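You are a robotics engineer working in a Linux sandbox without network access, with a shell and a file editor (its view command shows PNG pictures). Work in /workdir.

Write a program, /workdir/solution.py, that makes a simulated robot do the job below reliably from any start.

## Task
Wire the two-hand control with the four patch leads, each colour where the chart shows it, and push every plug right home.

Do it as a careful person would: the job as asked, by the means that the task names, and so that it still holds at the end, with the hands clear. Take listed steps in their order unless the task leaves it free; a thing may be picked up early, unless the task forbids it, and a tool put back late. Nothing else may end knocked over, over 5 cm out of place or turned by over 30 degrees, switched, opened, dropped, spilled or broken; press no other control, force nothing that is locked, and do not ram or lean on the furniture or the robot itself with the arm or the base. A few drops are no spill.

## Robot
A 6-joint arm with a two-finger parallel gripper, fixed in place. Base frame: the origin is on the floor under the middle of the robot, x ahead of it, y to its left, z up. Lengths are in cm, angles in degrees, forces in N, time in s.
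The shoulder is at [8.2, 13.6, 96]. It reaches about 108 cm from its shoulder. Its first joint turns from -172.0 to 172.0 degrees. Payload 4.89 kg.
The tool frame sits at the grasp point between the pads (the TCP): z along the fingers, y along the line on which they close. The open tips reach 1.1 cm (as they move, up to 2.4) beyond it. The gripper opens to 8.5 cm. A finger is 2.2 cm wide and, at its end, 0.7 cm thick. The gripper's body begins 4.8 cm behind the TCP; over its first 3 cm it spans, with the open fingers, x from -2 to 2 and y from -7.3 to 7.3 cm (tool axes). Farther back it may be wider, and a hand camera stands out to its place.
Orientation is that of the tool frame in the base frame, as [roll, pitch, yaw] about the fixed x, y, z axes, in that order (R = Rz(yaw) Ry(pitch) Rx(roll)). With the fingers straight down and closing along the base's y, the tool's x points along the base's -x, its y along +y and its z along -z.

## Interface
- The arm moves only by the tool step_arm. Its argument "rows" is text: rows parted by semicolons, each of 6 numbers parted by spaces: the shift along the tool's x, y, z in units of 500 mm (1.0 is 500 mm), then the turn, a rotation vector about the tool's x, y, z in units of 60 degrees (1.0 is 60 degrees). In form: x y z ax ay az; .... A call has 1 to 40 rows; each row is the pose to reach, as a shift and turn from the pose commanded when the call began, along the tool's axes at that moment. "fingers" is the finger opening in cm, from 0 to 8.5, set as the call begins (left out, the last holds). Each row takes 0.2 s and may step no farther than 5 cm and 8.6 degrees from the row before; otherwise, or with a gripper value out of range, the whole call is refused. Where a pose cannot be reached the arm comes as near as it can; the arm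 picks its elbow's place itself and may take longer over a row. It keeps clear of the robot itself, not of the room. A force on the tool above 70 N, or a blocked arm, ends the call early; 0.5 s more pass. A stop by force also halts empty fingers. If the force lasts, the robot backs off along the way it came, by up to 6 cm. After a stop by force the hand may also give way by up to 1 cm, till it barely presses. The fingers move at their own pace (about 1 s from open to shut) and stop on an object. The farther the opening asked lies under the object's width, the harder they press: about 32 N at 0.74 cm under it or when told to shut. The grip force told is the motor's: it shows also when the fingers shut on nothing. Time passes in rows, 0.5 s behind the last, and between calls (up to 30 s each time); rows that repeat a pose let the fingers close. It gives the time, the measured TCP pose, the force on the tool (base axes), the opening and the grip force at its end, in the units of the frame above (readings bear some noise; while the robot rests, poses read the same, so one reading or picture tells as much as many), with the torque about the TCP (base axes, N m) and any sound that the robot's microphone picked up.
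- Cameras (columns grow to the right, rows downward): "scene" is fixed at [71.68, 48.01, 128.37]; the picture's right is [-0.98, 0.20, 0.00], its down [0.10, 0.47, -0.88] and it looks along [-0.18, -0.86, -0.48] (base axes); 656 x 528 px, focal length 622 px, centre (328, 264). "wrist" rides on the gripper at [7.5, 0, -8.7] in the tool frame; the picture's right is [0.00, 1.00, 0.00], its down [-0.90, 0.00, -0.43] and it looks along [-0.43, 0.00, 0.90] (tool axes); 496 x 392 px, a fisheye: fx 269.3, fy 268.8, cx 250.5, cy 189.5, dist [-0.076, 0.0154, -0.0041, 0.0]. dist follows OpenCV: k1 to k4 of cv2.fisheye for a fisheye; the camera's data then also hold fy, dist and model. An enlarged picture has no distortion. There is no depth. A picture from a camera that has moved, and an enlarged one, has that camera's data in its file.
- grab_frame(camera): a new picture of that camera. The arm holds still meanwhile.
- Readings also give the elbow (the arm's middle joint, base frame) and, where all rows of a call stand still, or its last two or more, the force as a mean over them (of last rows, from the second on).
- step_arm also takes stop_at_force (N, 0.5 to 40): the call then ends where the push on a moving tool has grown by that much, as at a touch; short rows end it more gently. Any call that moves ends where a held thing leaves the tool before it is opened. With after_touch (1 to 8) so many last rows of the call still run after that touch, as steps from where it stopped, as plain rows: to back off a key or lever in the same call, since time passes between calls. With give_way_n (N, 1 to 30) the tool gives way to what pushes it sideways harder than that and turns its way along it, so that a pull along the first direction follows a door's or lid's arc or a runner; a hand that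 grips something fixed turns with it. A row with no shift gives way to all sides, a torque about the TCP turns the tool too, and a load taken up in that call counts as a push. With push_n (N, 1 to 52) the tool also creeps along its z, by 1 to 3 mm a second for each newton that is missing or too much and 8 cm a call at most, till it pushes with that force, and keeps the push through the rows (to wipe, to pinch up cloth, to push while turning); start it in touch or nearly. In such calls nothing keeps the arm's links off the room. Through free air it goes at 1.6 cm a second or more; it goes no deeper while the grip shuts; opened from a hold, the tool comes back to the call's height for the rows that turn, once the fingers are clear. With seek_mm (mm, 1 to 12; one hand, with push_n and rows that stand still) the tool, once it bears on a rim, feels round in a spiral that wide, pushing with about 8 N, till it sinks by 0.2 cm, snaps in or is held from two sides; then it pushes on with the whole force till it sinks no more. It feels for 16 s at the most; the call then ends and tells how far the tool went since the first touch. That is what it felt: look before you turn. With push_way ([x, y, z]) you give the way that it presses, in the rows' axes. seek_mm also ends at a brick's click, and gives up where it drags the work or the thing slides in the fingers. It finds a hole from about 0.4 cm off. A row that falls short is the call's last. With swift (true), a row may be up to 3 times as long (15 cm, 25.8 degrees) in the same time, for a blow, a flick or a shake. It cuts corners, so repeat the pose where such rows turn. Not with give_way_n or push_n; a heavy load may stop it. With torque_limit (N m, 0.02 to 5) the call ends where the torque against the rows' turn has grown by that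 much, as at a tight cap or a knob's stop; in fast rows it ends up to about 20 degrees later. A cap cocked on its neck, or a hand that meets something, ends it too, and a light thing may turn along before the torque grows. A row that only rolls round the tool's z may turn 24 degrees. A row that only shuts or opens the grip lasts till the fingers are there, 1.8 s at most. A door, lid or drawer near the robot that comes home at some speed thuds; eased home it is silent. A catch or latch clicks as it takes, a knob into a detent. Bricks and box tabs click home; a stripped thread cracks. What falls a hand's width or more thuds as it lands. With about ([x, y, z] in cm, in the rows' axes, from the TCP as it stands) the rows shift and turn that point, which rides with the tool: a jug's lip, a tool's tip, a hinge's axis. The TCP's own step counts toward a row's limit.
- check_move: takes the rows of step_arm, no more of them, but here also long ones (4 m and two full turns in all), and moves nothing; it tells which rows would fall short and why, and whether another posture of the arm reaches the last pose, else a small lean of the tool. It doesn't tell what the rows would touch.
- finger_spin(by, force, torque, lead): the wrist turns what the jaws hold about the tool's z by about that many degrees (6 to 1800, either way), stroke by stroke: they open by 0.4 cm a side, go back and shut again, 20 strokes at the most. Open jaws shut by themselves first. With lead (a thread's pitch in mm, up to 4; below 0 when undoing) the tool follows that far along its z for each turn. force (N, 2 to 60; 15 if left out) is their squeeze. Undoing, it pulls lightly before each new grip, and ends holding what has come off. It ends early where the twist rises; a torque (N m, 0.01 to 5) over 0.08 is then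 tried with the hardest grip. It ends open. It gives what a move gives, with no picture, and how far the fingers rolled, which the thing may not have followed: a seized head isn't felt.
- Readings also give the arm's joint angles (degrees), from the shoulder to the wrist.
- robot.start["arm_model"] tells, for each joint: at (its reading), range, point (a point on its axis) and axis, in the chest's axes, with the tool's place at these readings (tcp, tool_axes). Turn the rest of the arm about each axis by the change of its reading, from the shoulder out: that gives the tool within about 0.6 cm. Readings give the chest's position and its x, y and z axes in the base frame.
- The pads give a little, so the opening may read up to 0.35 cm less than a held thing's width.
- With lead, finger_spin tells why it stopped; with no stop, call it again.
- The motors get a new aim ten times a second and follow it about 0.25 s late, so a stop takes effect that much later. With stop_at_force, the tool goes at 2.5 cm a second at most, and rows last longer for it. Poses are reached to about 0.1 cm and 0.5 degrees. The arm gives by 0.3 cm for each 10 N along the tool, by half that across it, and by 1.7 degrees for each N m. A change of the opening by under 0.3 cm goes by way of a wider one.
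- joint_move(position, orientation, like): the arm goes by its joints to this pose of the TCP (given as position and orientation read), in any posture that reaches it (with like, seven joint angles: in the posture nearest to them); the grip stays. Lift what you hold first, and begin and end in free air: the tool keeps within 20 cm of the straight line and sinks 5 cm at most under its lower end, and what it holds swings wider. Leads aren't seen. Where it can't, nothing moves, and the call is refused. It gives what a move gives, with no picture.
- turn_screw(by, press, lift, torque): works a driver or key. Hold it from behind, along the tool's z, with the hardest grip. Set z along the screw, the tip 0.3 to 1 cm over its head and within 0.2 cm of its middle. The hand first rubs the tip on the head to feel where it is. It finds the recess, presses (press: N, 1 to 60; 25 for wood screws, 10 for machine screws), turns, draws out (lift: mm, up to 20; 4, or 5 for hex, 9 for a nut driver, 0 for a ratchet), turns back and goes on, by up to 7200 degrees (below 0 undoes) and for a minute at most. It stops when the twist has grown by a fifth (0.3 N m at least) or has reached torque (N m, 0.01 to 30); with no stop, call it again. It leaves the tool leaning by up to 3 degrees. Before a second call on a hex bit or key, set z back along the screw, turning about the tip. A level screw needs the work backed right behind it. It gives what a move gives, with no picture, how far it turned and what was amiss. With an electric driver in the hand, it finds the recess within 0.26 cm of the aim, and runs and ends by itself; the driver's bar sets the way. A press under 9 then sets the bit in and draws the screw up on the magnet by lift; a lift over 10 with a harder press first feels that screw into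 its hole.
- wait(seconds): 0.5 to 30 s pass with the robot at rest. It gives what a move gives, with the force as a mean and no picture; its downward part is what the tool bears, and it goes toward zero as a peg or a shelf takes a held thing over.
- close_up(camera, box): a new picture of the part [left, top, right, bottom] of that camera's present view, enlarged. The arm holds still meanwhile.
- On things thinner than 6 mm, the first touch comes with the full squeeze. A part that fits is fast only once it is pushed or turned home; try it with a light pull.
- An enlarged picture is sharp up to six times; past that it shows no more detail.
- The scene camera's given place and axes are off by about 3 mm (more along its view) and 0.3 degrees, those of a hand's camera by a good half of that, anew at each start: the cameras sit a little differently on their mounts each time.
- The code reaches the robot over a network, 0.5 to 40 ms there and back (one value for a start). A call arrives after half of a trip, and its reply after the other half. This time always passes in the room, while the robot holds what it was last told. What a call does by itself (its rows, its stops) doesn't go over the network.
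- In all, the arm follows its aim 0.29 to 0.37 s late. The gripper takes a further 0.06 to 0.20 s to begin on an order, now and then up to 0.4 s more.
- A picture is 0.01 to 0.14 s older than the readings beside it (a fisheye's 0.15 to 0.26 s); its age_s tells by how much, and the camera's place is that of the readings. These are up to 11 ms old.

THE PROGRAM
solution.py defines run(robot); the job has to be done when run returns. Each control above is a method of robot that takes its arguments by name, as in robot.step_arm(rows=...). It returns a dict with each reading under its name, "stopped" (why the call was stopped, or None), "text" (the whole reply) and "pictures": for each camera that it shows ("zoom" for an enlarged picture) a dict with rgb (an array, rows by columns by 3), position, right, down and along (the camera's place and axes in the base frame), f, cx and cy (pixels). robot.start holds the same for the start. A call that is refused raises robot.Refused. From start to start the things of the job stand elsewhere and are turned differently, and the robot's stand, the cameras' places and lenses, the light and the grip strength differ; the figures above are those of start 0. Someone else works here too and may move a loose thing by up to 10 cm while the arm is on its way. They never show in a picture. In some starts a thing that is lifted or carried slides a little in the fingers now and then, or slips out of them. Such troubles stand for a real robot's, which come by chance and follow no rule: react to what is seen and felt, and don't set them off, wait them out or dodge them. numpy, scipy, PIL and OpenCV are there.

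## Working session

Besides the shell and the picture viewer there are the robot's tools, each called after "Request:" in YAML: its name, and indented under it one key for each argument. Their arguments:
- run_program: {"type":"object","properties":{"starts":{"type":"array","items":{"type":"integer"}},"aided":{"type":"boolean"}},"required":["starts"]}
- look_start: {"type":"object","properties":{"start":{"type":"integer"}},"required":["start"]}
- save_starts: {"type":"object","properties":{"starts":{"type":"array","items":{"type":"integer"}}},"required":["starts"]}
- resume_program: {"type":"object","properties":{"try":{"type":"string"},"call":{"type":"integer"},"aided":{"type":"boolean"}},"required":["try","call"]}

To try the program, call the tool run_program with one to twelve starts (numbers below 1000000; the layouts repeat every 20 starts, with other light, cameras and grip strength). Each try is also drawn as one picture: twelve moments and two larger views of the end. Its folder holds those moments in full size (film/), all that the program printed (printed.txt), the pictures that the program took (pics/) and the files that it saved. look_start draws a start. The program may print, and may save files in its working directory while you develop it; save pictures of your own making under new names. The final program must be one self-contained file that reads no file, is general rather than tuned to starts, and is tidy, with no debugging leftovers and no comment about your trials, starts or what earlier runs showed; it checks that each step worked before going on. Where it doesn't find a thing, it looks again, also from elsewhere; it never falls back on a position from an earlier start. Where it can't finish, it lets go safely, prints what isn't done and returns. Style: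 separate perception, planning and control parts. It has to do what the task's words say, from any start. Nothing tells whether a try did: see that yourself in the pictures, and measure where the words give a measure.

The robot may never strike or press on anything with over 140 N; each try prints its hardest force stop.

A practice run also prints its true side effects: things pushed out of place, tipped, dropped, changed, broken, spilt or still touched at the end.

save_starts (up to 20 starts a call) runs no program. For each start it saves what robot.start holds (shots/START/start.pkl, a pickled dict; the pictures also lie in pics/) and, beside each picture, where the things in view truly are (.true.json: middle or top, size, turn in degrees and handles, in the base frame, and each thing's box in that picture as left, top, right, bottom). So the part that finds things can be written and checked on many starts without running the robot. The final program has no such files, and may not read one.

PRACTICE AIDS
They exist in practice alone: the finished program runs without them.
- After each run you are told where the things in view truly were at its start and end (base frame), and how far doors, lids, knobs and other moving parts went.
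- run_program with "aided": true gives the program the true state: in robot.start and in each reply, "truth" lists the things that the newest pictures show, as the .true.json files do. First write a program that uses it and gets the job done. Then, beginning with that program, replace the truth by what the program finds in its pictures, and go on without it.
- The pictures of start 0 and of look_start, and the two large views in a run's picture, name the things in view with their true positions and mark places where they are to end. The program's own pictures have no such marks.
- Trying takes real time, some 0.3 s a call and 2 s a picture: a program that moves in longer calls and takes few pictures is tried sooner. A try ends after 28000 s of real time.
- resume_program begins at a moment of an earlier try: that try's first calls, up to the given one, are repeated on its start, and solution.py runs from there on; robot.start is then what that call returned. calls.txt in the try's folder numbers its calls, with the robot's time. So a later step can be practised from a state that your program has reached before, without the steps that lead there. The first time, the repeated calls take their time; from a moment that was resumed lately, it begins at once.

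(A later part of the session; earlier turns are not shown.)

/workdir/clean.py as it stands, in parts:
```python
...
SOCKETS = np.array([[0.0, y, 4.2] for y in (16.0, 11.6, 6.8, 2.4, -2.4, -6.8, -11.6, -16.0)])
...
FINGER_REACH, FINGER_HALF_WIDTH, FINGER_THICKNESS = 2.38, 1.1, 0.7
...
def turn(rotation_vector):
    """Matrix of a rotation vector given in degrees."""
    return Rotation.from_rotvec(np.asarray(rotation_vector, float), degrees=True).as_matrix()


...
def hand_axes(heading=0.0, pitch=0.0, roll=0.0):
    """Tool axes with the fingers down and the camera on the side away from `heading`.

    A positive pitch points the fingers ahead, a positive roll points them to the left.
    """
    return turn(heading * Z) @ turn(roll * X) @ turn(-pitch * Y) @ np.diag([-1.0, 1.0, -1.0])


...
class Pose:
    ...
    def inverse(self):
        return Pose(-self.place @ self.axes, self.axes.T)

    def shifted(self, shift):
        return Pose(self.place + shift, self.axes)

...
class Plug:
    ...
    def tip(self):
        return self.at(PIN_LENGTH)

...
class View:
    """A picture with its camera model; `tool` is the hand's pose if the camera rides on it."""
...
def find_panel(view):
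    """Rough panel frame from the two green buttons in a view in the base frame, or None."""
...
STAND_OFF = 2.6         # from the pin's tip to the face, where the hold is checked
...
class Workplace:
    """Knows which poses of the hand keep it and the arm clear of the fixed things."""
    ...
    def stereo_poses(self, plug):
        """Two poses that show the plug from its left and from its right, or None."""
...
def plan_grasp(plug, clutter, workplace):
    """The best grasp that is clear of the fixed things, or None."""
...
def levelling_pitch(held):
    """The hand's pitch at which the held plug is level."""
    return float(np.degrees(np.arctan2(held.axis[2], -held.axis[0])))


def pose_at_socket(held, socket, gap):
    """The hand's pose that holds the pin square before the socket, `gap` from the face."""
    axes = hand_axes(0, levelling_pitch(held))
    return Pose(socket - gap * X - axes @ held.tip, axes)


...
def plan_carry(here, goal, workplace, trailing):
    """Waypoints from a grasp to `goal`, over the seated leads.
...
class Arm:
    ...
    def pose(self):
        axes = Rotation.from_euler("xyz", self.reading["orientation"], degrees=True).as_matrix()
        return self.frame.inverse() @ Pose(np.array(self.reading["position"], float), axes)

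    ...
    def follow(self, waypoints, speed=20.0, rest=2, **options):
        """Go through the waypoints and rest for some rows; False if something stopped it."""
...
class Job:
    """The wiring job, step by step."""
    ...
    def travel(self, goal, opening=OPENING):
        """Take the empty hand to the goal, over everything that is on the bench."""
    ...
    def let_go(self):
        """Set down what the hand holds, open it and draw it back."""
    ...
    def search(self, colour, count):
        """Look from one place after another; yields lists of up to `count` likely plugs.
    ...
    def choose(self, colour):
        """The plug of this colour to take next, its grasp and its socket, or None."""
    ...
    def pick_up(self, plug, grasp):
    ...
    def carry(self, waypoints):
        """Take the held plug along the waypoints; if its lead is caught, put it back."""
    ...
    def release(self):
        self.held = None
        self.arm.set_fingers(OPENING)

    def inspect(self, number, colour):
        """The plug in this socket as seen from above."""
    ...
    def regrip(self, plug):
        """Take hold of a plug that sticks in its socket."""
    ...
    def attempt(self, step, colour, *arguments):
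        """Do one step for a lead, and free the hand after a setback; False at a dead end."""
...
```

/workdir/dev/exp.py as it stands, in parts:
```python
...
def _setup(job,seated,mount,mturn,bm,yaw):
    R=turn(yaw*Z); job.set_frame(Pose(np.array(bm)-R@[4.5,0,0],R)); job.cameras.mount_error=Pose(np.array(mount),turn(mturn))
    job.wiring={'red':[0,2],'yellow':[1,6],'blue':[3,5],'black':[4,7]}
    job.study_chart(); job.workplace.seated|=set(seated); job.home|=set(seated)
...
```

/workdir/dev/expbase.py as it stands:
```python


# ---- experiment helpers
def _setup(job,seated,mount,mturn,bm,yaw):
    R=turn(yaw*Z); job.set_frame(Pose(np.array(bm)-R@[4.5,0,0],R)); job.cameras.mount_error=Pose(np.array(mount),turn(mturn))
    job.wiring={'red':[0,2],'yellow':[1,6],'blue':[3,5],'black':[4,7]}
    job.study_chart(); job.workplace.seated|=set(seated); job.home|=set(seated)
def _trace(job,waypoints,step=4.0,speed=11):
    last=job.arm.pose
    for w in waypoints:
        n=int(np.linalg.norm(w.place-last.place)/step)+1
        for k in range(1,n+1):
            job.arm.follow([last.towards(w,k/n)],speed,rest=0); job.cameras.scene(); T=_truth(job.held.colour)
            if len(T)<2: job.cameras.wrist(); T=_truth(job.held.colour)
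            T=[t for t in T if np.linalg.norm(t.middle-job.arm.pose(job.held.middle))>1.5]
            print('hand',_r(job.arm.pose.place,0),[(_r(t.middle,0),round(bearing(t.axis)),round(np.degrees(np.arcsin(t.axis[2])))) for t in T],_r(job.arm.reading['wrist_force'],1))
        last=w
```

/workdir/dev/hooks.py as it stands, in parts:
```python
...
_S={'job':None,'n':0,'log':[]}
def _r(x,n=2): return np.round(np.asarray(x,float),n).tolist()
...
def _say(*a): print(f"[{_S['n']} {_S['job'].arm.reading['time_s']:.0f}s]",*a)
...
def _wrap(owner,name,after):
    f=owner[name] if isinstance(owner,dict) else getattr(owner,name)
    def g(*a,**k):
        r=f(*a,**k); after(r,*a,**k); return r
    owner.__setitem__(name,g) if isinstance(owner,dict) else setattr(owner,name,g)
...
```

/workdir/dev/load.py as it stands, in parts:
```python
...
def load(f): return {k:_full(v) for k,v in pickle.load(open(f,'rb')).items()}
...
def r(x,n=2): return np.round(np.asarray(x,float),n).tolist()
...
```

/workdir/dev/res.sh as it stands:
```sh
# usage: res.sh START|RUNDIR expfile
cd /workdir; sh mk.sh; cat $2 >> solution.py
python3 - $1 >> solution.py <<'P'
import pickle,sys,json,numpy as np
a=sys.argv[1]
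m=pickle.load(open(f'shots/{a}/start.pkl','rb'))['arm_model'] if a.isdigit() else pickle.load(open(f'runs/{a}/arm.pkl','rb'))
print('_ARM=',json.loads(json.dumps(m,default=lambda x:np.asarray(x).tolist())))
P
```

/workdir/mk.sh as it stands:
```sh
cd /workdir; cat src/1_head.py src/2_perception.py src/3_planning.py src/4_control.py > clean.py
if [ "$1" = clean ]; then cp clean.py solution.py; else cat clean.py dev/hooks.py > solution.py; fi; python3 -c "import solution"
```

```bash
cd /workdir; cat >> dev/expbase.py <<'E'
def _put(job,colour,spot,heading=0):
    plug,grasp,number=job.choose(colour); job.pick_up(plug,grasp)
    axes=hand_axes(heading,levelling_pitch(job.held)); goal=Pose(np.array(spot)-axes@job.held.middle,axes)
    job.carry(plan_carry(job.arm.pose,goal.shifted(1.5*Z),job.workplace,False)); job.let_go()
def _do(job,colour,n=5):
    for _ in range(n):
        if not job.workplace.seated.issuperset(job.wiring[colour]): job.attempt(job.plug_one_end,colour)
_wrap(Arm,'follow',lambda r,a,*x,**k: (not r and _S['job'].held) and _say('stop',_r(a.pose.place,1),_r(a.reading['wrist_force'],1),a.reading['stopped'][:20]))
E
cat >> dev/hooks.py <<'E'
_wrap(_G,'plan_draw_out',lambda r,*a:_say('!! draw out'))
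E
cat dev/expbase.py > dev/exp.py; cat >> dev/exp.py <<'E'
def _wire(job):
    _setup(job,[0,1,2,3,4,5,7],[0.04,0,0.04],[-0.11,-0.12,-0.02],[46.96,-39.88,73.96],-45.04); job.places['yellow']=np.array([-8,22.])
    _put(job,'yellow',[-4.2,21.5,0.65])
    A=hand_axes(0,0,-28); tip=lambda y,z=0.55:Pose(np.array([-4.2,y,z])-FINGER_REACH*A[:,2],A)
    job.travel(tip(26,3),0.2); job.arm.follow([tip(26),tip(17.6)],speed=2,stop_at_force=6); job.arm.follow([tip(24,3)])
    job.places['yellow']=np.array([-4,16.])
    job.drawn_out=['yellow']*3; _do(job,'yellow',1); job.drawn_out=[]
    _do(job,'yellow')
Job.wire=_wire
E
sh dev/res.sh 4 dev/exp.py
```

```text
(no output)
```

Request:
resume_program:
  try: "008_start4"
  call: 187
  aided: true

```text
start 4: the program ran to its end; ended at 391 s after 54 calls; force stops 0; side effects: none; picture: runs/016_start4/film.png
truly, at the start (base frame, cm): red patch lead middle [46.3, -8.9, 74.3]; red plug middle [57.0, -14.1, 74.6], turned -131.0 degrees; red plug middle [53.1, -18.6, 74.6], turned -131.0 degrees; yellow patch lead middle [64.8, -3.3, 74.3]; yellow plug middle [72.6, -12.5, 74.6], turned -157.0 degrees; yellow plug middle [67.0, -14.8, 74.6], turned -157.0 degrees; black patch lead middle [18.6, -33.0, 74.2]; black plug middle [27.5, -40.9, 74.6], turned -146.0 degrees; black plug middle [22.5, -44.2, 74.6], turned -146.0 degrees; blue patch lead middle [15.5, -58.7, 74.3]; blue plug middle [27.4, -58.7, 74.6], turned -105.0 degrees; blue plug middle [25.8, -64.5, 74.6], turned -105.0 degrees; right hand button middle [37.2, -49.6, 81.6], slid to -0.0 (shut 0.0, open 0.4)
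truly, at the end (base frame, cm): red patch lead middle [43.4, -20.1, 76.1]; red plug middle [54.5, -24.8, 78.2], turned -135.0 degrees; red plug middle [48.0, -31.3, 78.2], turned -135.0 degrees; yellow patch lead middle [37.0, -29.9, 77.2]; yellow plug middle [35.0, -44.3, 78.2], turned -135.0 degrees; yellow plug middle [51.4, -27.9, 78.2], turned -135.0 degrees; black patch lead middle [29.1, -34.8, 76.1]; black plug middle [41.5, -37.8, 78.2], turned -135.0 degrees; black plug middle [31.9, -47.4, 78.2], turned -135.0 degrees; blue patch lead middle [34.6, -30.4, 76.5]; blue plug middle [38.4, -40.9, 78.2], turned -135.0 degrees; blue plug middle [44.9, -34.4, 78.2], turned -135.0 degrees; right hand button middle [37.2, -49.6, 81.6], slid to -0.0 (shut 0.0, open 0.4); left hand button middle [56.7, -30.1, 81.6], slid to -0.0 (shut 0.0, open 0.4)
truly, parts that move: right hand button slides from 0 (shut) to 4 (open) mm: -0 at the start, -0 to -0 on the way, -0 at the end; left hand button slides from 0 (shut) to 4 (open) mm: -0 at the start, -0 to -0 on the way, -0 at the end
All eight plugs are right home.
 real 116 cpu 3
```

```bash
cd /workdir; grep -v "socket \|press " runs/016_start4/log.txt | cut -c1-160
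```

```text
[2 286s] chart [30.1, 9.8, 14.5]
The chart shows, from left to right: red, yellow, red, blue, black, blue, yellow, black
[4 289s] survey [-8.0, 22.0] yellow(-10,22 h40 1.00) yellow(-5,10 h0 0.69) yellow(-16,7 h-165 0.64)
[8 294s] loose yellow c[-9.25, 22.33, 0.63] h37 s0.0 ERR[-0.06, -0.02, -0.11] dh-0 ds0.0 0.91/1
[8 294s] grasp (1.2, 2.6, True, [0.0, -0.0, 2.03], [0.06, -0.08, -0.99])
[15 303s] held False yellow c[-9.32, 22.42, 0.62] h37 s0.2 ERR[-0.05, 0.0, -0.02] dh-0 ds0.2 1.0/1 moved [-0.0, 0.07, -0.01] w 1.25
[26 336s] survey [-4.0, 16.0] yellow(-3,20 h10 1.00) yellow(-15,10 h-175 0.63)
[30 341s] loose yellow c[-2.14, 19.92, 0.74] h12 s0.1 ERR[-0.09, 0.04, -0.0] dh0 ds0.1 0.96/1
[30 341s] grasp (1.9, 2.6, True, [-0.0, -0.0, 2.12], [0.04, -0.19, -0.98])
[37 350s] held False yellow c[-2.21, 19.88, 0.71] h11 s-1.3 ERR[-0.16, 0.0, 0.07] dh0 ds-1.3 1.0/1 moved [0.07, 0.04, 0.1] w 1.29
[39 373s] held False yellow c[-5.21, -11.62, 4.29] h0 s0.0 ERR[-0.15, -0.03, 0.05] dh0 ds-2.0 1.0/1 moved [-0.01, -0.06, 0.02] w 1.29
[43 380s] stop [-2.3, -11.6, 6.2] [4.2, -3.0, 0.4] stopped in row 18: t
[45 384s] stop [-2.1, -11.6, 6.3] [-0.4, 6.5, 1.2] stopped in row 5: th
[49 389s] seat yellow c[-0.89, -11.62, 4.18] h0 s-1.2 ERR[-0.07, -0.03, -0.06] dh0 ds-2.2 1.0/1
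All eight plugs are right home.
```

```bash
cd /workdir; cat dev/expbase.py > dev/exp.py; cat >> dev/exp.py <<'E'
def _far(job,colour):
    plug,grasp,number=job.choose(colour); job.pick_up(plug,grasp)
    job.carry(plan_carry(job.arm.pose,Pose(np.array([-6,-34,8.]),hand_axes()),job.workplace,False))
def _wire(job):
    _setup(job,[0,1,2,3,4,5,7],[0.04,0,0.04],[-0.11,-0.12,-0.02],[46.96,-39.88,73.96],-45.04); job.places['yellow']=np.array([-8,22.])
    job.attempt(_far,'yellow',job)
    _do(job,'yellow')
    for n,c in ((3,'blue'),(2,'red')):
        k=[j for j in job.wiring[c] if j!=n][0]
        job.regrip(job.inspect(k,c)); job.home.discard(k); job.workplace.seated.discard(k)
        job.arm.follow([pose_at_socket(job.held,SOCKETS[k],STAND_OFF)],speed=2); job.release(); job.let_go()
        job.attempt(job.draw_out,c,n); _do(job,c)
Job.wire=_wire
E
sh dev/res.sh 4 dev/exp.py
```

```text
(no output)
```

Request:
resume_program:
  try: "008_start4"
  call: 187
  aided: true

```text
start 4: the program ran to its end; ended at 779 s after 184 calls; force stops 0; side effects: none; picture: runs/017_start4/film.png
truly, at the start (base frame, cm): red patch lead middle [46.3, -8.9, 74.3]; red plug middle [57.0, -14.1, 74.6], turned -131.0 degrees; red plug middle [53.1, -18.6, 74.6], turned -131.0 degrees; yellow patch lead middle [64.8, -3.3, 74.3]; yellow plug middle [72.6, -12.5, 74.6], turned -157.0 degrees; yellow plug middle [67.0, -14.8, 74.6], turned -157.0 degrees; black patch lead middle [18.6, -33.0, 74.2]; black plug middle [27.5, -40.9, 74.6], turned -146.0 degrees; black plug middle [22.5, -44.2, 74.6], turned -146.0 degrees; blue patch lead middle [15.5, -58.7, 74.3]; blue plug middle [27.4, -58.7, 74.6], turned -105.0 degrees; blue plug middle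 [25.8, -64.5, 74.6], turned -105.0 degrees; right hand button middle [37.2, -49.6, 81.6], slid to -0.0 (shut 0.0, open 0.4)
truly, at the end (base frame, cm): red patch lead middle [44.3, -20.9, 76.2]; red plug middle [48.0, -31.3, 78.2], turned -135.0 degrees; red plug middle [54.5, -24.8, 78.2], turned -135.0 degrees; yellow patch lead middle [38.3, -31.5, 77.2]; yellow plug middle [35.0, -44.3, 78.2], turned -138.0 degrees; yellow plug middle [51.4, -27.9, 78.2], turned -135.0 degrees; black patch lead middle [29.1, -34.9, 76.0]; black plug middle [41.5, -37.8, 78.2], turned -135.0 degrees; black plug middle [31.9, -47.4, 78.2], turned -135.0 degrees; blue patch lead middle [35.6, -31.5, 76.4]; blue plug middle [44.9, -34.4, 78.2], turned -135.0 degrees; blue plug middle [38.4, -40.9, 78.2], turned -135.0 degrees; left hand button middle [56.7, -30.1, 81.6], slid to -0.0 (shut 0.0, open 0.4); right hand button middle [37.2, -49.6, 81.6], slid to -0.0 (shut 0.0, open 0.4)
truly, parts that move: right hand button slides from 0 (shut) to 4 (open) mm: -0 at the start, -0 to -0 on the way, -0 at the end; left hand button slides from 0 (shut) to 4 (open) mm: -0 at the start, -0 to -0 on the way, -0 at the end
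Lead yellow: something held the lead back.
All eight plugs are right home.
 real 633 cpu 12
```

```bash
cd /workdir; grep -v "socket \|press " runs/017_start4/log.txt | cut -c1-150
```

```text
[2 286s] chart [30.1, 9.8, 14.5]
The chart shows, from left to right: red, yellow, red, blue, black, blue, yellow, black
[4 289s] survey [-8.0, 22.0] yellow(-10,22 h40 1.00) yellow(-6,10 h0 0.69) yellow(-16,7 h-165 0.64)
[8 294s] loose yellow c[-9.26, 22.34, 0.63] h37 s0.0 ERR[-0.07, -0.01, -0.11] dh-0 ds0.0 0.89/1
[8 294s] grasp (1.2, 2.6, True, [0.0, -0.0, 2.03], [0.06, -0.08, -0.99])
[15 304s] held False yellow c[-9.35, 22.46, 0.63] h37 s0.8 ERR[-0.09, 0.04, -0.11] dh0 ds0.8 1.0/1 moved [-0.0, 0.04, -0.05] w 1.28
[16 326s] stop [-8.1, -19.2, 15.0] [3.6, 2.1, -1.3] stopped in row 28: t
Lead yellow: something held the lead back.
[24 356s] survey [-10.0, 22.0] yellow(-11,23 h25 1.00) yellow(-5,10 h35 0.67) yellow(-12,5 h-150 0.63)
[28 361s] loose yellow c[-10.1, 23.01, 0.85] h23 s-14.6 ERR[-0.06, -0.04, 0.01] dh-120 ds0.4 1.0/1
[28 361s] grasp (1.3, 2.6, True, [-0.0, -0.0, 1.97], [-0.16, -0.27, -0.95])
[31 365s] seat yellow c[-0.93, 11.58, 4.18] h0 s-1.0 ERR[-0.09, -0.03, -0.06] dh0 ds-1.0 1.0/1
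[34 371s] regrip
[35 371s] !! None pop
[36 375s] held False yellow c[-5.32, 11.59, 4.3] h0 s0.7 ERR[-0.09, -0.02, -0.04] dh0 ds-0.3 0.95/1 moved [0.0, -0.01, -0.04] w 1.27
[36 375s] !! draw out
[39 416s] held False yellow c[-5.45, 11.55, 4.11] h-0 s2.3 ERR[-0.08, -0.05, -0.03] dh-1 ds-0.7 0.95/1 moved [0.02, -0.02, -0.15] w 1.25
[43 424s] stop [-2.2, 11.6, 6.0] [-1.0, 1.6, 3.6] stopped in row 21: t
[44 426s] stop [-2.2, 11.6, 6.0] [-1.5, 1.1, 0.8] stopped in row 5: th
[48 431s] seat yellow c[-0.91, 11.58, 4.19] h0 s-0.5 ERR[-0.07, -0.02, -0.05] dh0 ds-0.5 1.0/1
[50 433s] survey [-9.0, 28.0] yellow(-16,29 h45 1.00) yellow(-16,9 h155 0.71) yellow(-5,9 h20 0.70)
[54 438s] loose yellow c[-15.36, 29.78, 0.88] h47 s-14.8 ERR[-0.08, -0.06, 0.04] dh-113 ds0.2 1.0/1
[54 438s] grasp (1.2, 2.6, True, [-0.0, 0.0, 1.95], [-0.04, -0.31, -0.95])
[61 448s] held False yellow c[-15.44, 29.74, 0.89] h44 s-14.6 ERR[-0.09, -0.03, 0.05] dh-129 ds-1.6 1.0/1 moved [0.09, 0.08, 0.02] w 1.28
[63 475s] held False yellow c[-5.47, -11.75, 4.29] h-0 s0.6 ERR[-0.12, -0.02, 0.05] dh76 ds-1.4 1.0/1 moved [-0.02, -0.1, -0.01] w 1.28
[67 483s] stop [-1.9, -11.6, 6.1] [-1.6, 1.0, 0.4] stopped in row 20: t
[68 484s] stop [-1.9, -11.6, 6.1] [-0.1, -0.2, -0.1] stopped in row 4: th
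[72 489s] seat yellow c[-0.9, -11.63, 4.18] h-0 s-1.0 ERR[-0.07, -0.04, -0.06] dh54 ds-2.0 1.0/1
[74 491s] seat blue c[-0.88, -6.81, 4.19] h-0 s-0.5 ERR[-0.06, -0.03, -0.05] dh-0 ds-0.5 1.0/1
[77 497s] regrip
[78 497s] !! None pop
[83 506s] seat blue c[-0.89, 2.38, 4.18] h0 s-1.0 ERR[-0.05, -0.03, -0.06] dh0 ds-1.0 1.0/1
[86 512s] regrip
[87 512s] !! None pop
[88 516s] held False blue c[-5.32, 2.28, 4.22] h0 s0.3 ERR[-0.1, 0.01, -0.02] dh0 ds-0.7 0.95/1 moved [0.03, -0.02, -0.03] w 1.27
[88 516s] !! draw out
[91 565s] held False blue c[-5.26, -6.81, 4.25] h-0 s2.0 ERR[-0.05, -0.03, -0.09] dh-1 ds0.0 0.95/1 moved [-0.03, -0.04, -0.13] w 1.26
[95 572s] stop [-2.4, -6.8, 6.0] [1.0, -3.6, -0.9] stopped in row 17: t
[101 580s] seat blue c[-0.89, -6.81, 4.19] h-0 s-0.4 ERR[-0.07, -0.03, -0.05] dh-0 ds0.6 1.0/1
[103 583s] survey [-9.0, -28.0] blue(2,-28 h-30 0.91)
[107 588s] loose blue c[3.38, -28.9, 0.66] h-29 s0.0 ERR[-0.05, -0.07, -0.08] dh0 ds0.0 0.97/1
[107 588s] grasp (1.2, 2.6, True, [0.0, 0.0, 2.02], [-0.05, -0.09, -0.99])
[114 597s] held False blue c[3.4, -28.9, 0.65] h-29 s-0.4 ERR[-0.03, -0.07, -0.09] dh0 ds-0.4 1.0/1 moved [-0.02, -0.02, 0.03] w 1.3
[116 619s] held False blue c[-5.3, 2.36, 4.19] h-0 s0.2 ERR[-0.01, 0.02, -0.05] dh-0 ds0.2 1.0/1 moved [0.0, -0.01, -0.0] w 1.3
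[120 627s] stop [-2.0, 2.4, 6.2] [0.3, 1.0, -0.2] stopped in row 20: t
[121 629s] stop [-2.0, 2.4, 6.2] [0.1, 0.9, -0.5] stopped in row 4: th
[125 634s] seat blue c[-0.89, 2.38, 4.19] h0 s-0.3 ERR[-0.05, -0.03, -0.05] dh-0 ds-0.3 1.0/1
[127 636s] seat red c[-0.9, 15.96, 4.18] h0 s-1.1 ERR[-0.06, -0.03, -0.06] dh0 ds-1.1 1.0/1
[130 642s] regrip
[131 642s] !! None pop
[136 651s] seat red c[-0.9, 6.78, 4.18] h0 s-1.1 ERR[-0.07, -0.02, -0.06] dh0 ds-1.1 1.0/1
[139 657s] regrip
[140 657s] !! None pop
[141 661s] held False red c[-5.3, 6.72, 4.16] h-0 s0.7 ERR[-0.15, -0.01, -0.08] dh-0 ds-1.3 0.76/15 moved [0.01, 0.01, -0.04] w 1.27
[141 661s] !! draw out
[144 706s] held False red c[-5.37, 15.94, 4.2] h-0 s-0.5 ERR[-0.07, 0.02, -0.04] dh-0 ds-1.5 0.95/1 moved [-0.02, -0.04, 0.02] w 1.27
[148 714s] stop [-2.4, 16.0, 5.9] [2.4, -4.3, -2.5] stopped in row 18: t
[149 716s] stop [-2.2, 16.0, 6.0] [-0.8, 0.8, -0.3] stopped in row 6: th
[154 722s] seat red c[-0.9, 15.98, 4.18] h-0 s-1.1 ERR[-0.06, -0.01, -0.06] dh-0 ds-1.1 1.0/1
[156 725s] survey [-9.0, 28.0] red(-13,34 h65 1.00)
[161 731s] loose red c[-12.7, 35.45, 0.72] h62 s0.1 ERR[-0.1, -0.05, -0.02] dh-1 ds0.1 0.94/1
[161 731s] grasp (1.4, 2.6, True, [0.0, 0.0, 2.16], [0.0, 0.0, -1.0])
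[168 741s] held False red c[-12.81, 35.45, 0.71] h62 s-0.2 ERR[-0.07, -0.05, -0.03] dh0 ds-1.2 1.0/1 moved [0.05, 0.08, 0.02] w 1.27
[170 762s] held False red c[-5.09, 6.68, 4.11] h0 s-0.5 ERR[-0.08, -0.05, -0.03] dh0 ds-1.5 1.0/1 moved [-0.05, -0.1, 0.04] w 1.27
[174 770s] stop [-2.1, 6.8, 6.4] [-1.1, 2.0, 1.6] stopped in row 20: t
[175 771s] stop [-2.1, 6.8, 6.4] [-1.5, 3.5, 0.3] stopped in row 4: th
[179 776s] seat red c[-0.91, 6.8, 4.18] h0 s-1.0 ERR[-0.08, 0.0, -0.06] dh-0 ds-2.0 1.0/1
All eight plugs are right home.
```

View /workdir/runs/017_start4/film.png

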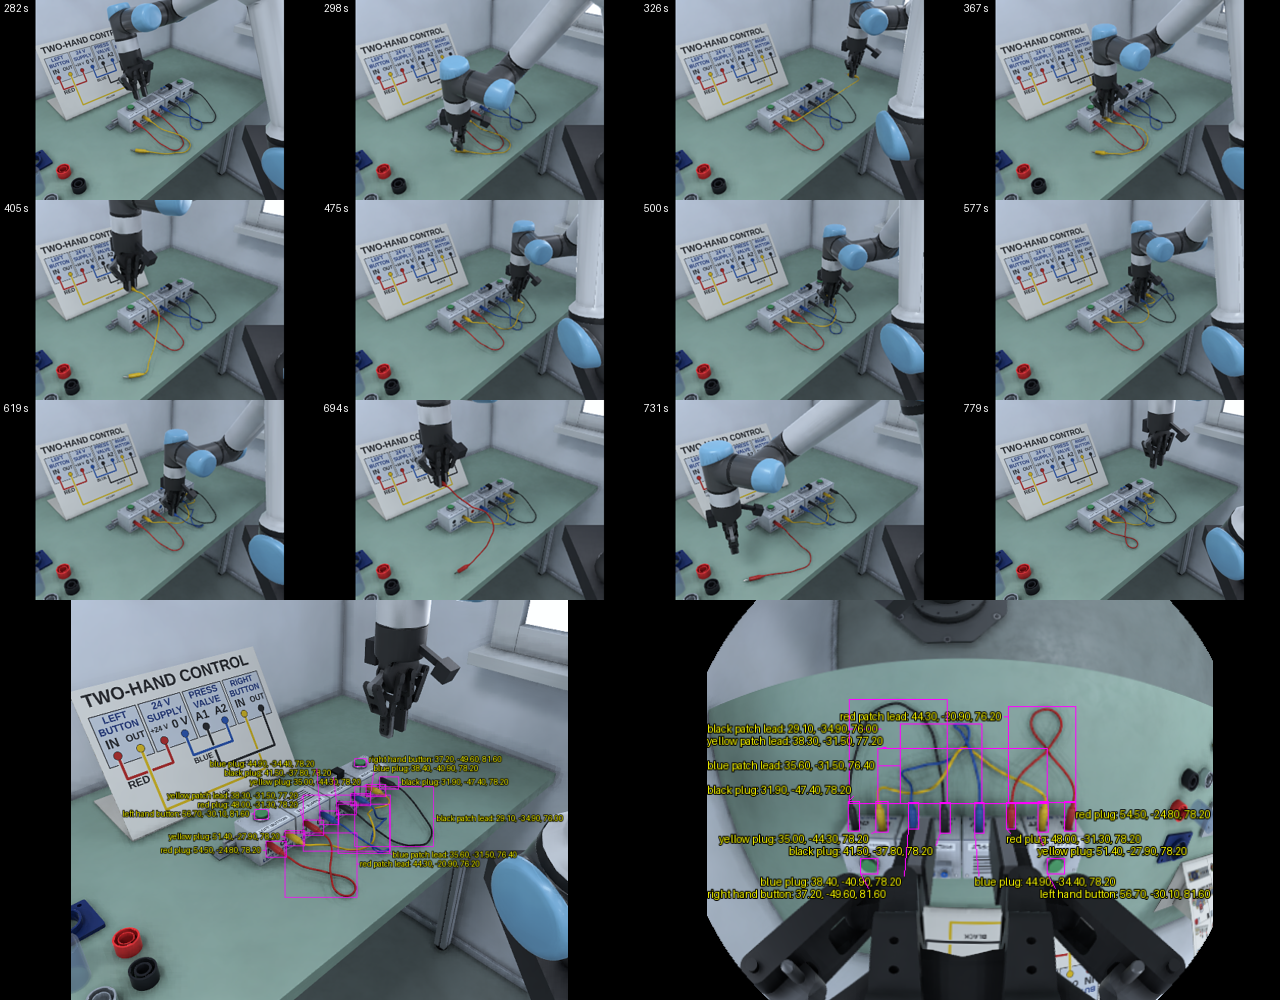

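```bash
cd /workdir; sh mk.sh; cd dev; cat > t23.py <<'E'
from load import *
import re
class NoC:
    def fills(s,p): return np.zeros(len(p),bool)
for s in sys.argv[1:]:
    run=glob.glob(f'/workdir/data/*start{s}')[0]
    log=open(run+'/log.txt').read(); m=re.search(r'frame (\[.*?\]) (-?[\d.]+)',log)
    R=turn(float(m[2])*Z); F=Pose(np.array(eval(m[1]))-R@[4.5,0,0],R)
    st=pickle.load(open(f'/workdir/shots/{s}/start.pkl','rb'))
    W=Workplace(st,F,np.array([7.5,0,-8.7])); print(s,'shoulder',r(W.shoulder,0))
    for y in (-30,-36,-40,-43,-46,-49,40,46):
        row=''
        for x in (-20,-12,-5,3,10):
            for h in (-60,-30,0,30,60):
                a=turn(h*Z)@X; p=Plug('blue',np.array([x,y,.65])+2*a,a)
                v=W.stereo_poses(p) is not None; g=plan_grasp(p,NoC(),W)
                row+='#' if v and g and g.fit_to_insert else '+' if v and g else 'v' if v else 'g' if g else '.'
            row+=' '
        print(y,row)
E
time python3 t23.py 12 7
```

```text
12 shoulder [-58.0, 4.0, 22.0]
-30 ##### ##### ##### ##### ##### 
-36 ##### ##### ##### ##### ##### 
-40 ##v++ ##v++ ##+++ ##v++ ##+++ 
-43 ++.vv ++.vv ++.vv #+v++ #+v++ 
-46 v.... v.... v...v v...+ ++vv+ 
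-49 ..... ..... ..... ....v ...vv 
40 ##### ##### ##### ##### ##### 
46 ##### ##### ##### ##### ##### 
7 shoulder [-68.0, -16.0, 22.0]
-30 ##### ##### ##### ##### ##### 
-36 ##### ###++ ##+++ ##+++ ##+++ 
-40 ##v++ #+v++ ++v++ ++v++ ++v++ 
-43 ++.vv ++.vv ++.vv +..vv vvvvv 
-46 v.... v.... v.... v...v v...v 
-49 ..... ..... ..... ..... ..... 
40 ##### ##### ##### ##### ggg## 
46 ##### ##### ##### gg### .gg#g 
real	1m59.321s
user	1m58.133s
sys	0m0.049s
```

```bash
cd /workdir/dev; cat > t24.py <<'E'
from load import *
import json
for s in range(20):
    st=pickle.load(open(f'/workdir/shots/{s}/start.pkl','rb'))
    F=None
    for p in st['pictures'].values():
        F=F or find_panel(View(p))
    T={}
    for cam in('scene','wrist'):
        j=json.load(open(f'/workdir/shots/{s}/pics/000_{cam}.true.json'))
        j=j if isinstance(j,list) else j.get('things',j)
        for t in j: T[(t['name'],tuple(t.get('centre') or t.get('middle') or t['top']))]=t
    if F is None:
        R=turn(-45*Z); b=[(n,c) for n,c in T if 'button' in n]
        if not b: print(s,'no frame'); continue
        F=Pose(np.r_[b[0][1][:2],74]-R@[4.5,13.8 if 'left' in b[0][0] else -13.8,0],R)
    W=Workplace(st,F,np.array([7.5,0,-8.7]))
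    print(s,r(W.shoulder[:2],0),' '.join(f"{n[:3]}({F.inverse()(c)[0]:.0f},{F.inverse()(c)[1]:.0f} h{(t['yaw']+135+180)%360-180:.0f})" for (n,c),t in T.items() if n.endswith(' plug')))
E
python3 t24.py
```

```text
0 [-67.0, -10.0] red(-12,21 h10) red(-11,15 h10) yel(-6,36 h-3) yel(-6,30 h-3) bla(-5,-11 h-6) bla(-6,-17 h-6) blu(12,-29 h20) blu(14,-35 h20)
1 [-57.0, -17.0] red(-9,13 h35) red(-6,8 h35) yel(-0,36 h-13) yel(-2,30 h-13) bla(-10,-15 h-17) bla(-12,-20 h-17) blu(1,-30 h30) blu(4,-36 h30)
2 [-54.0, -11.0] red(-11,16 h-3) red(-11,10 h-3) yel(13,35 h-34) yel(9,30 h-34) bla(-9,-11 h-8) bla(-9,-17 h-8) blu(-3,-34 h28) blu(-0,-39 h28)
3 [-68.0, -6.0] red(-10,17 h2) red(-10,11 h2) yel(10,32 h-1) yel(10,26 h-1) bla(-3,-21 h4) bla(-3,-27 h3) blu(-11,-25 h3) blu(-12,-31 h-3)
4 [-53.0, -1.0] red(-7,25 h4) red(-6,19 h4) yel(3,37 h-22) yel(1,31 h-22) bla(-9,-15 h-11) bla(-10,-21 h-11) blu(4,-28 h30) blu(7,-33 h30)
5 [-58.0, -16.0] red(-8,19 h-35) red(-12,14 h-35) yel(6,36 h-13) yel(4,30 h-13) bla(-13,-11 h7) bla(-12,-17 h7) blu(6,-32 h12) blu(7,-38 h12)
6 [-62.0, -6.0] red(-13,25 h7) red(-12,19 h7) yel(2,33 h24) yel(4,28 h24) bla(-8,-12 h-23) bla(-10,-18 h-23) blu(-5,-29 h0) blu(-5,-35 h0)
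7 [-68.0, -16.0] red(-3,26 h-14) red(-4,20 h-14) yel(6,31 h21) yel(8,26 h21) bla(-9,-21 h-6) bla(-10,-27 h-6) blu(-0,-35 h-27) blu(-3,-40 h-27)
8 [-62.0, -1.0] red(-8,13 h0) red(-8,7 h0) yel(5,34 h11) yel(6,29 h11) bla(-5,-11 h-23) bla(-8,-17 h-23) blu(4,-30 h32) blu(7,-36 h32)
9 [-58.0, -6.0] red(-12,23 h-6) red(-13,17 h-6) yel(-3,36 h3) yel(-3,30 h3) bla(-14,-19 h-8) bla(-15,-25 h-8) blu(3,-25 h-16) blu(1,-31 h-16)
10 [-53.0, 4.0] red(-14,22 h0) red(-14,16 h0) yel(4,38 h7) yel(4,32 h7) bla(-7,-14 h11) bla(-5,-19 h11) blu(12,-34 h-34) blu(9,-39 h-34)
11 [-68.0, -10.0] red(-10,20 h24) red(-7,14 h24) yel(2,32 h-15) yel(0,26 h-15) bla(-10,-15 h-14) bla(-11,-21 h-14) blu(8,-27 h21) blu(10,-32 h21)
12 [-58.0, 5.0] red(-5,26 h4) red(-5,20 h4) yel(2,37 h-2) yel(1,32 h-2) bla(-11,-12 h-12) bla(-12,-18 h-12) blu(-4,-35 h-4) blu(-4,-40 h-4)
13 [-73.0, -16.0] red(-8,18 h-34) red(-12,13 h-34) yel(-3,37 h-11) yel(-4,31 h-11) bla(-8,-16 h27) bla(-3,-23 h17) blu(5,-28 h-16) blu(5,-34 h-15)
14 [-57.0, -10.0] red(-8,28 h6) red(-7,22 h6) yel(14,38 h-35) yel(11,33 h-35) bla(-9,-10 h5) bla(-9,-16 h5) blu(2,-30 h20) blu(4,-36 h20)
15 [-64.0, -4.0] red(-11,16 h-33) red(-14,11 h-33) yel(2,35 h-16) yel(0,30 h-16) bla(-13,-15 h4) bla(-13,-21 h4) blu(-5,-28 h13) blu(-4,-34 h13)
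16 [-62.0, -6.0] red(-3,25 h-19) red(-5,20 h-19) yel(13,35 h-4) yel(13,29 h-4) bla(-8,-20 h-22) bla(-10,-26 h-22) blu(7,-36 h-5) blu(7,-42 h-5)
17 [-72.0, -1.0] red(-11,23 h2) red(-11,17 h2) yel(-1,34 h-9) yel(-2,28 h-9) bla(-11,-10 h-12) bla(-12,-15 h-12) blu(-6,-33 h27) blu(-3,-39 h27)
18 [-57.0, -6.0] red(-12,15 h20) red(-10,10 h20) yel(9,33 h40) yel(13,28 h40) bla(-6,-15 h27) bla(-4,-20 h27) blu(0,-31 h-14) blu(-1,-37 h-14)
19 [-68.0, -6.0] red(-8,14 h-5) red(-9,8 h-5) yel(8,35 h19) yel(10,29 h19) bla(-8,-9 h-13) bla(-9,-14 h-13) blu(9,-35 h-15) blu(7,-41 h-15)
```

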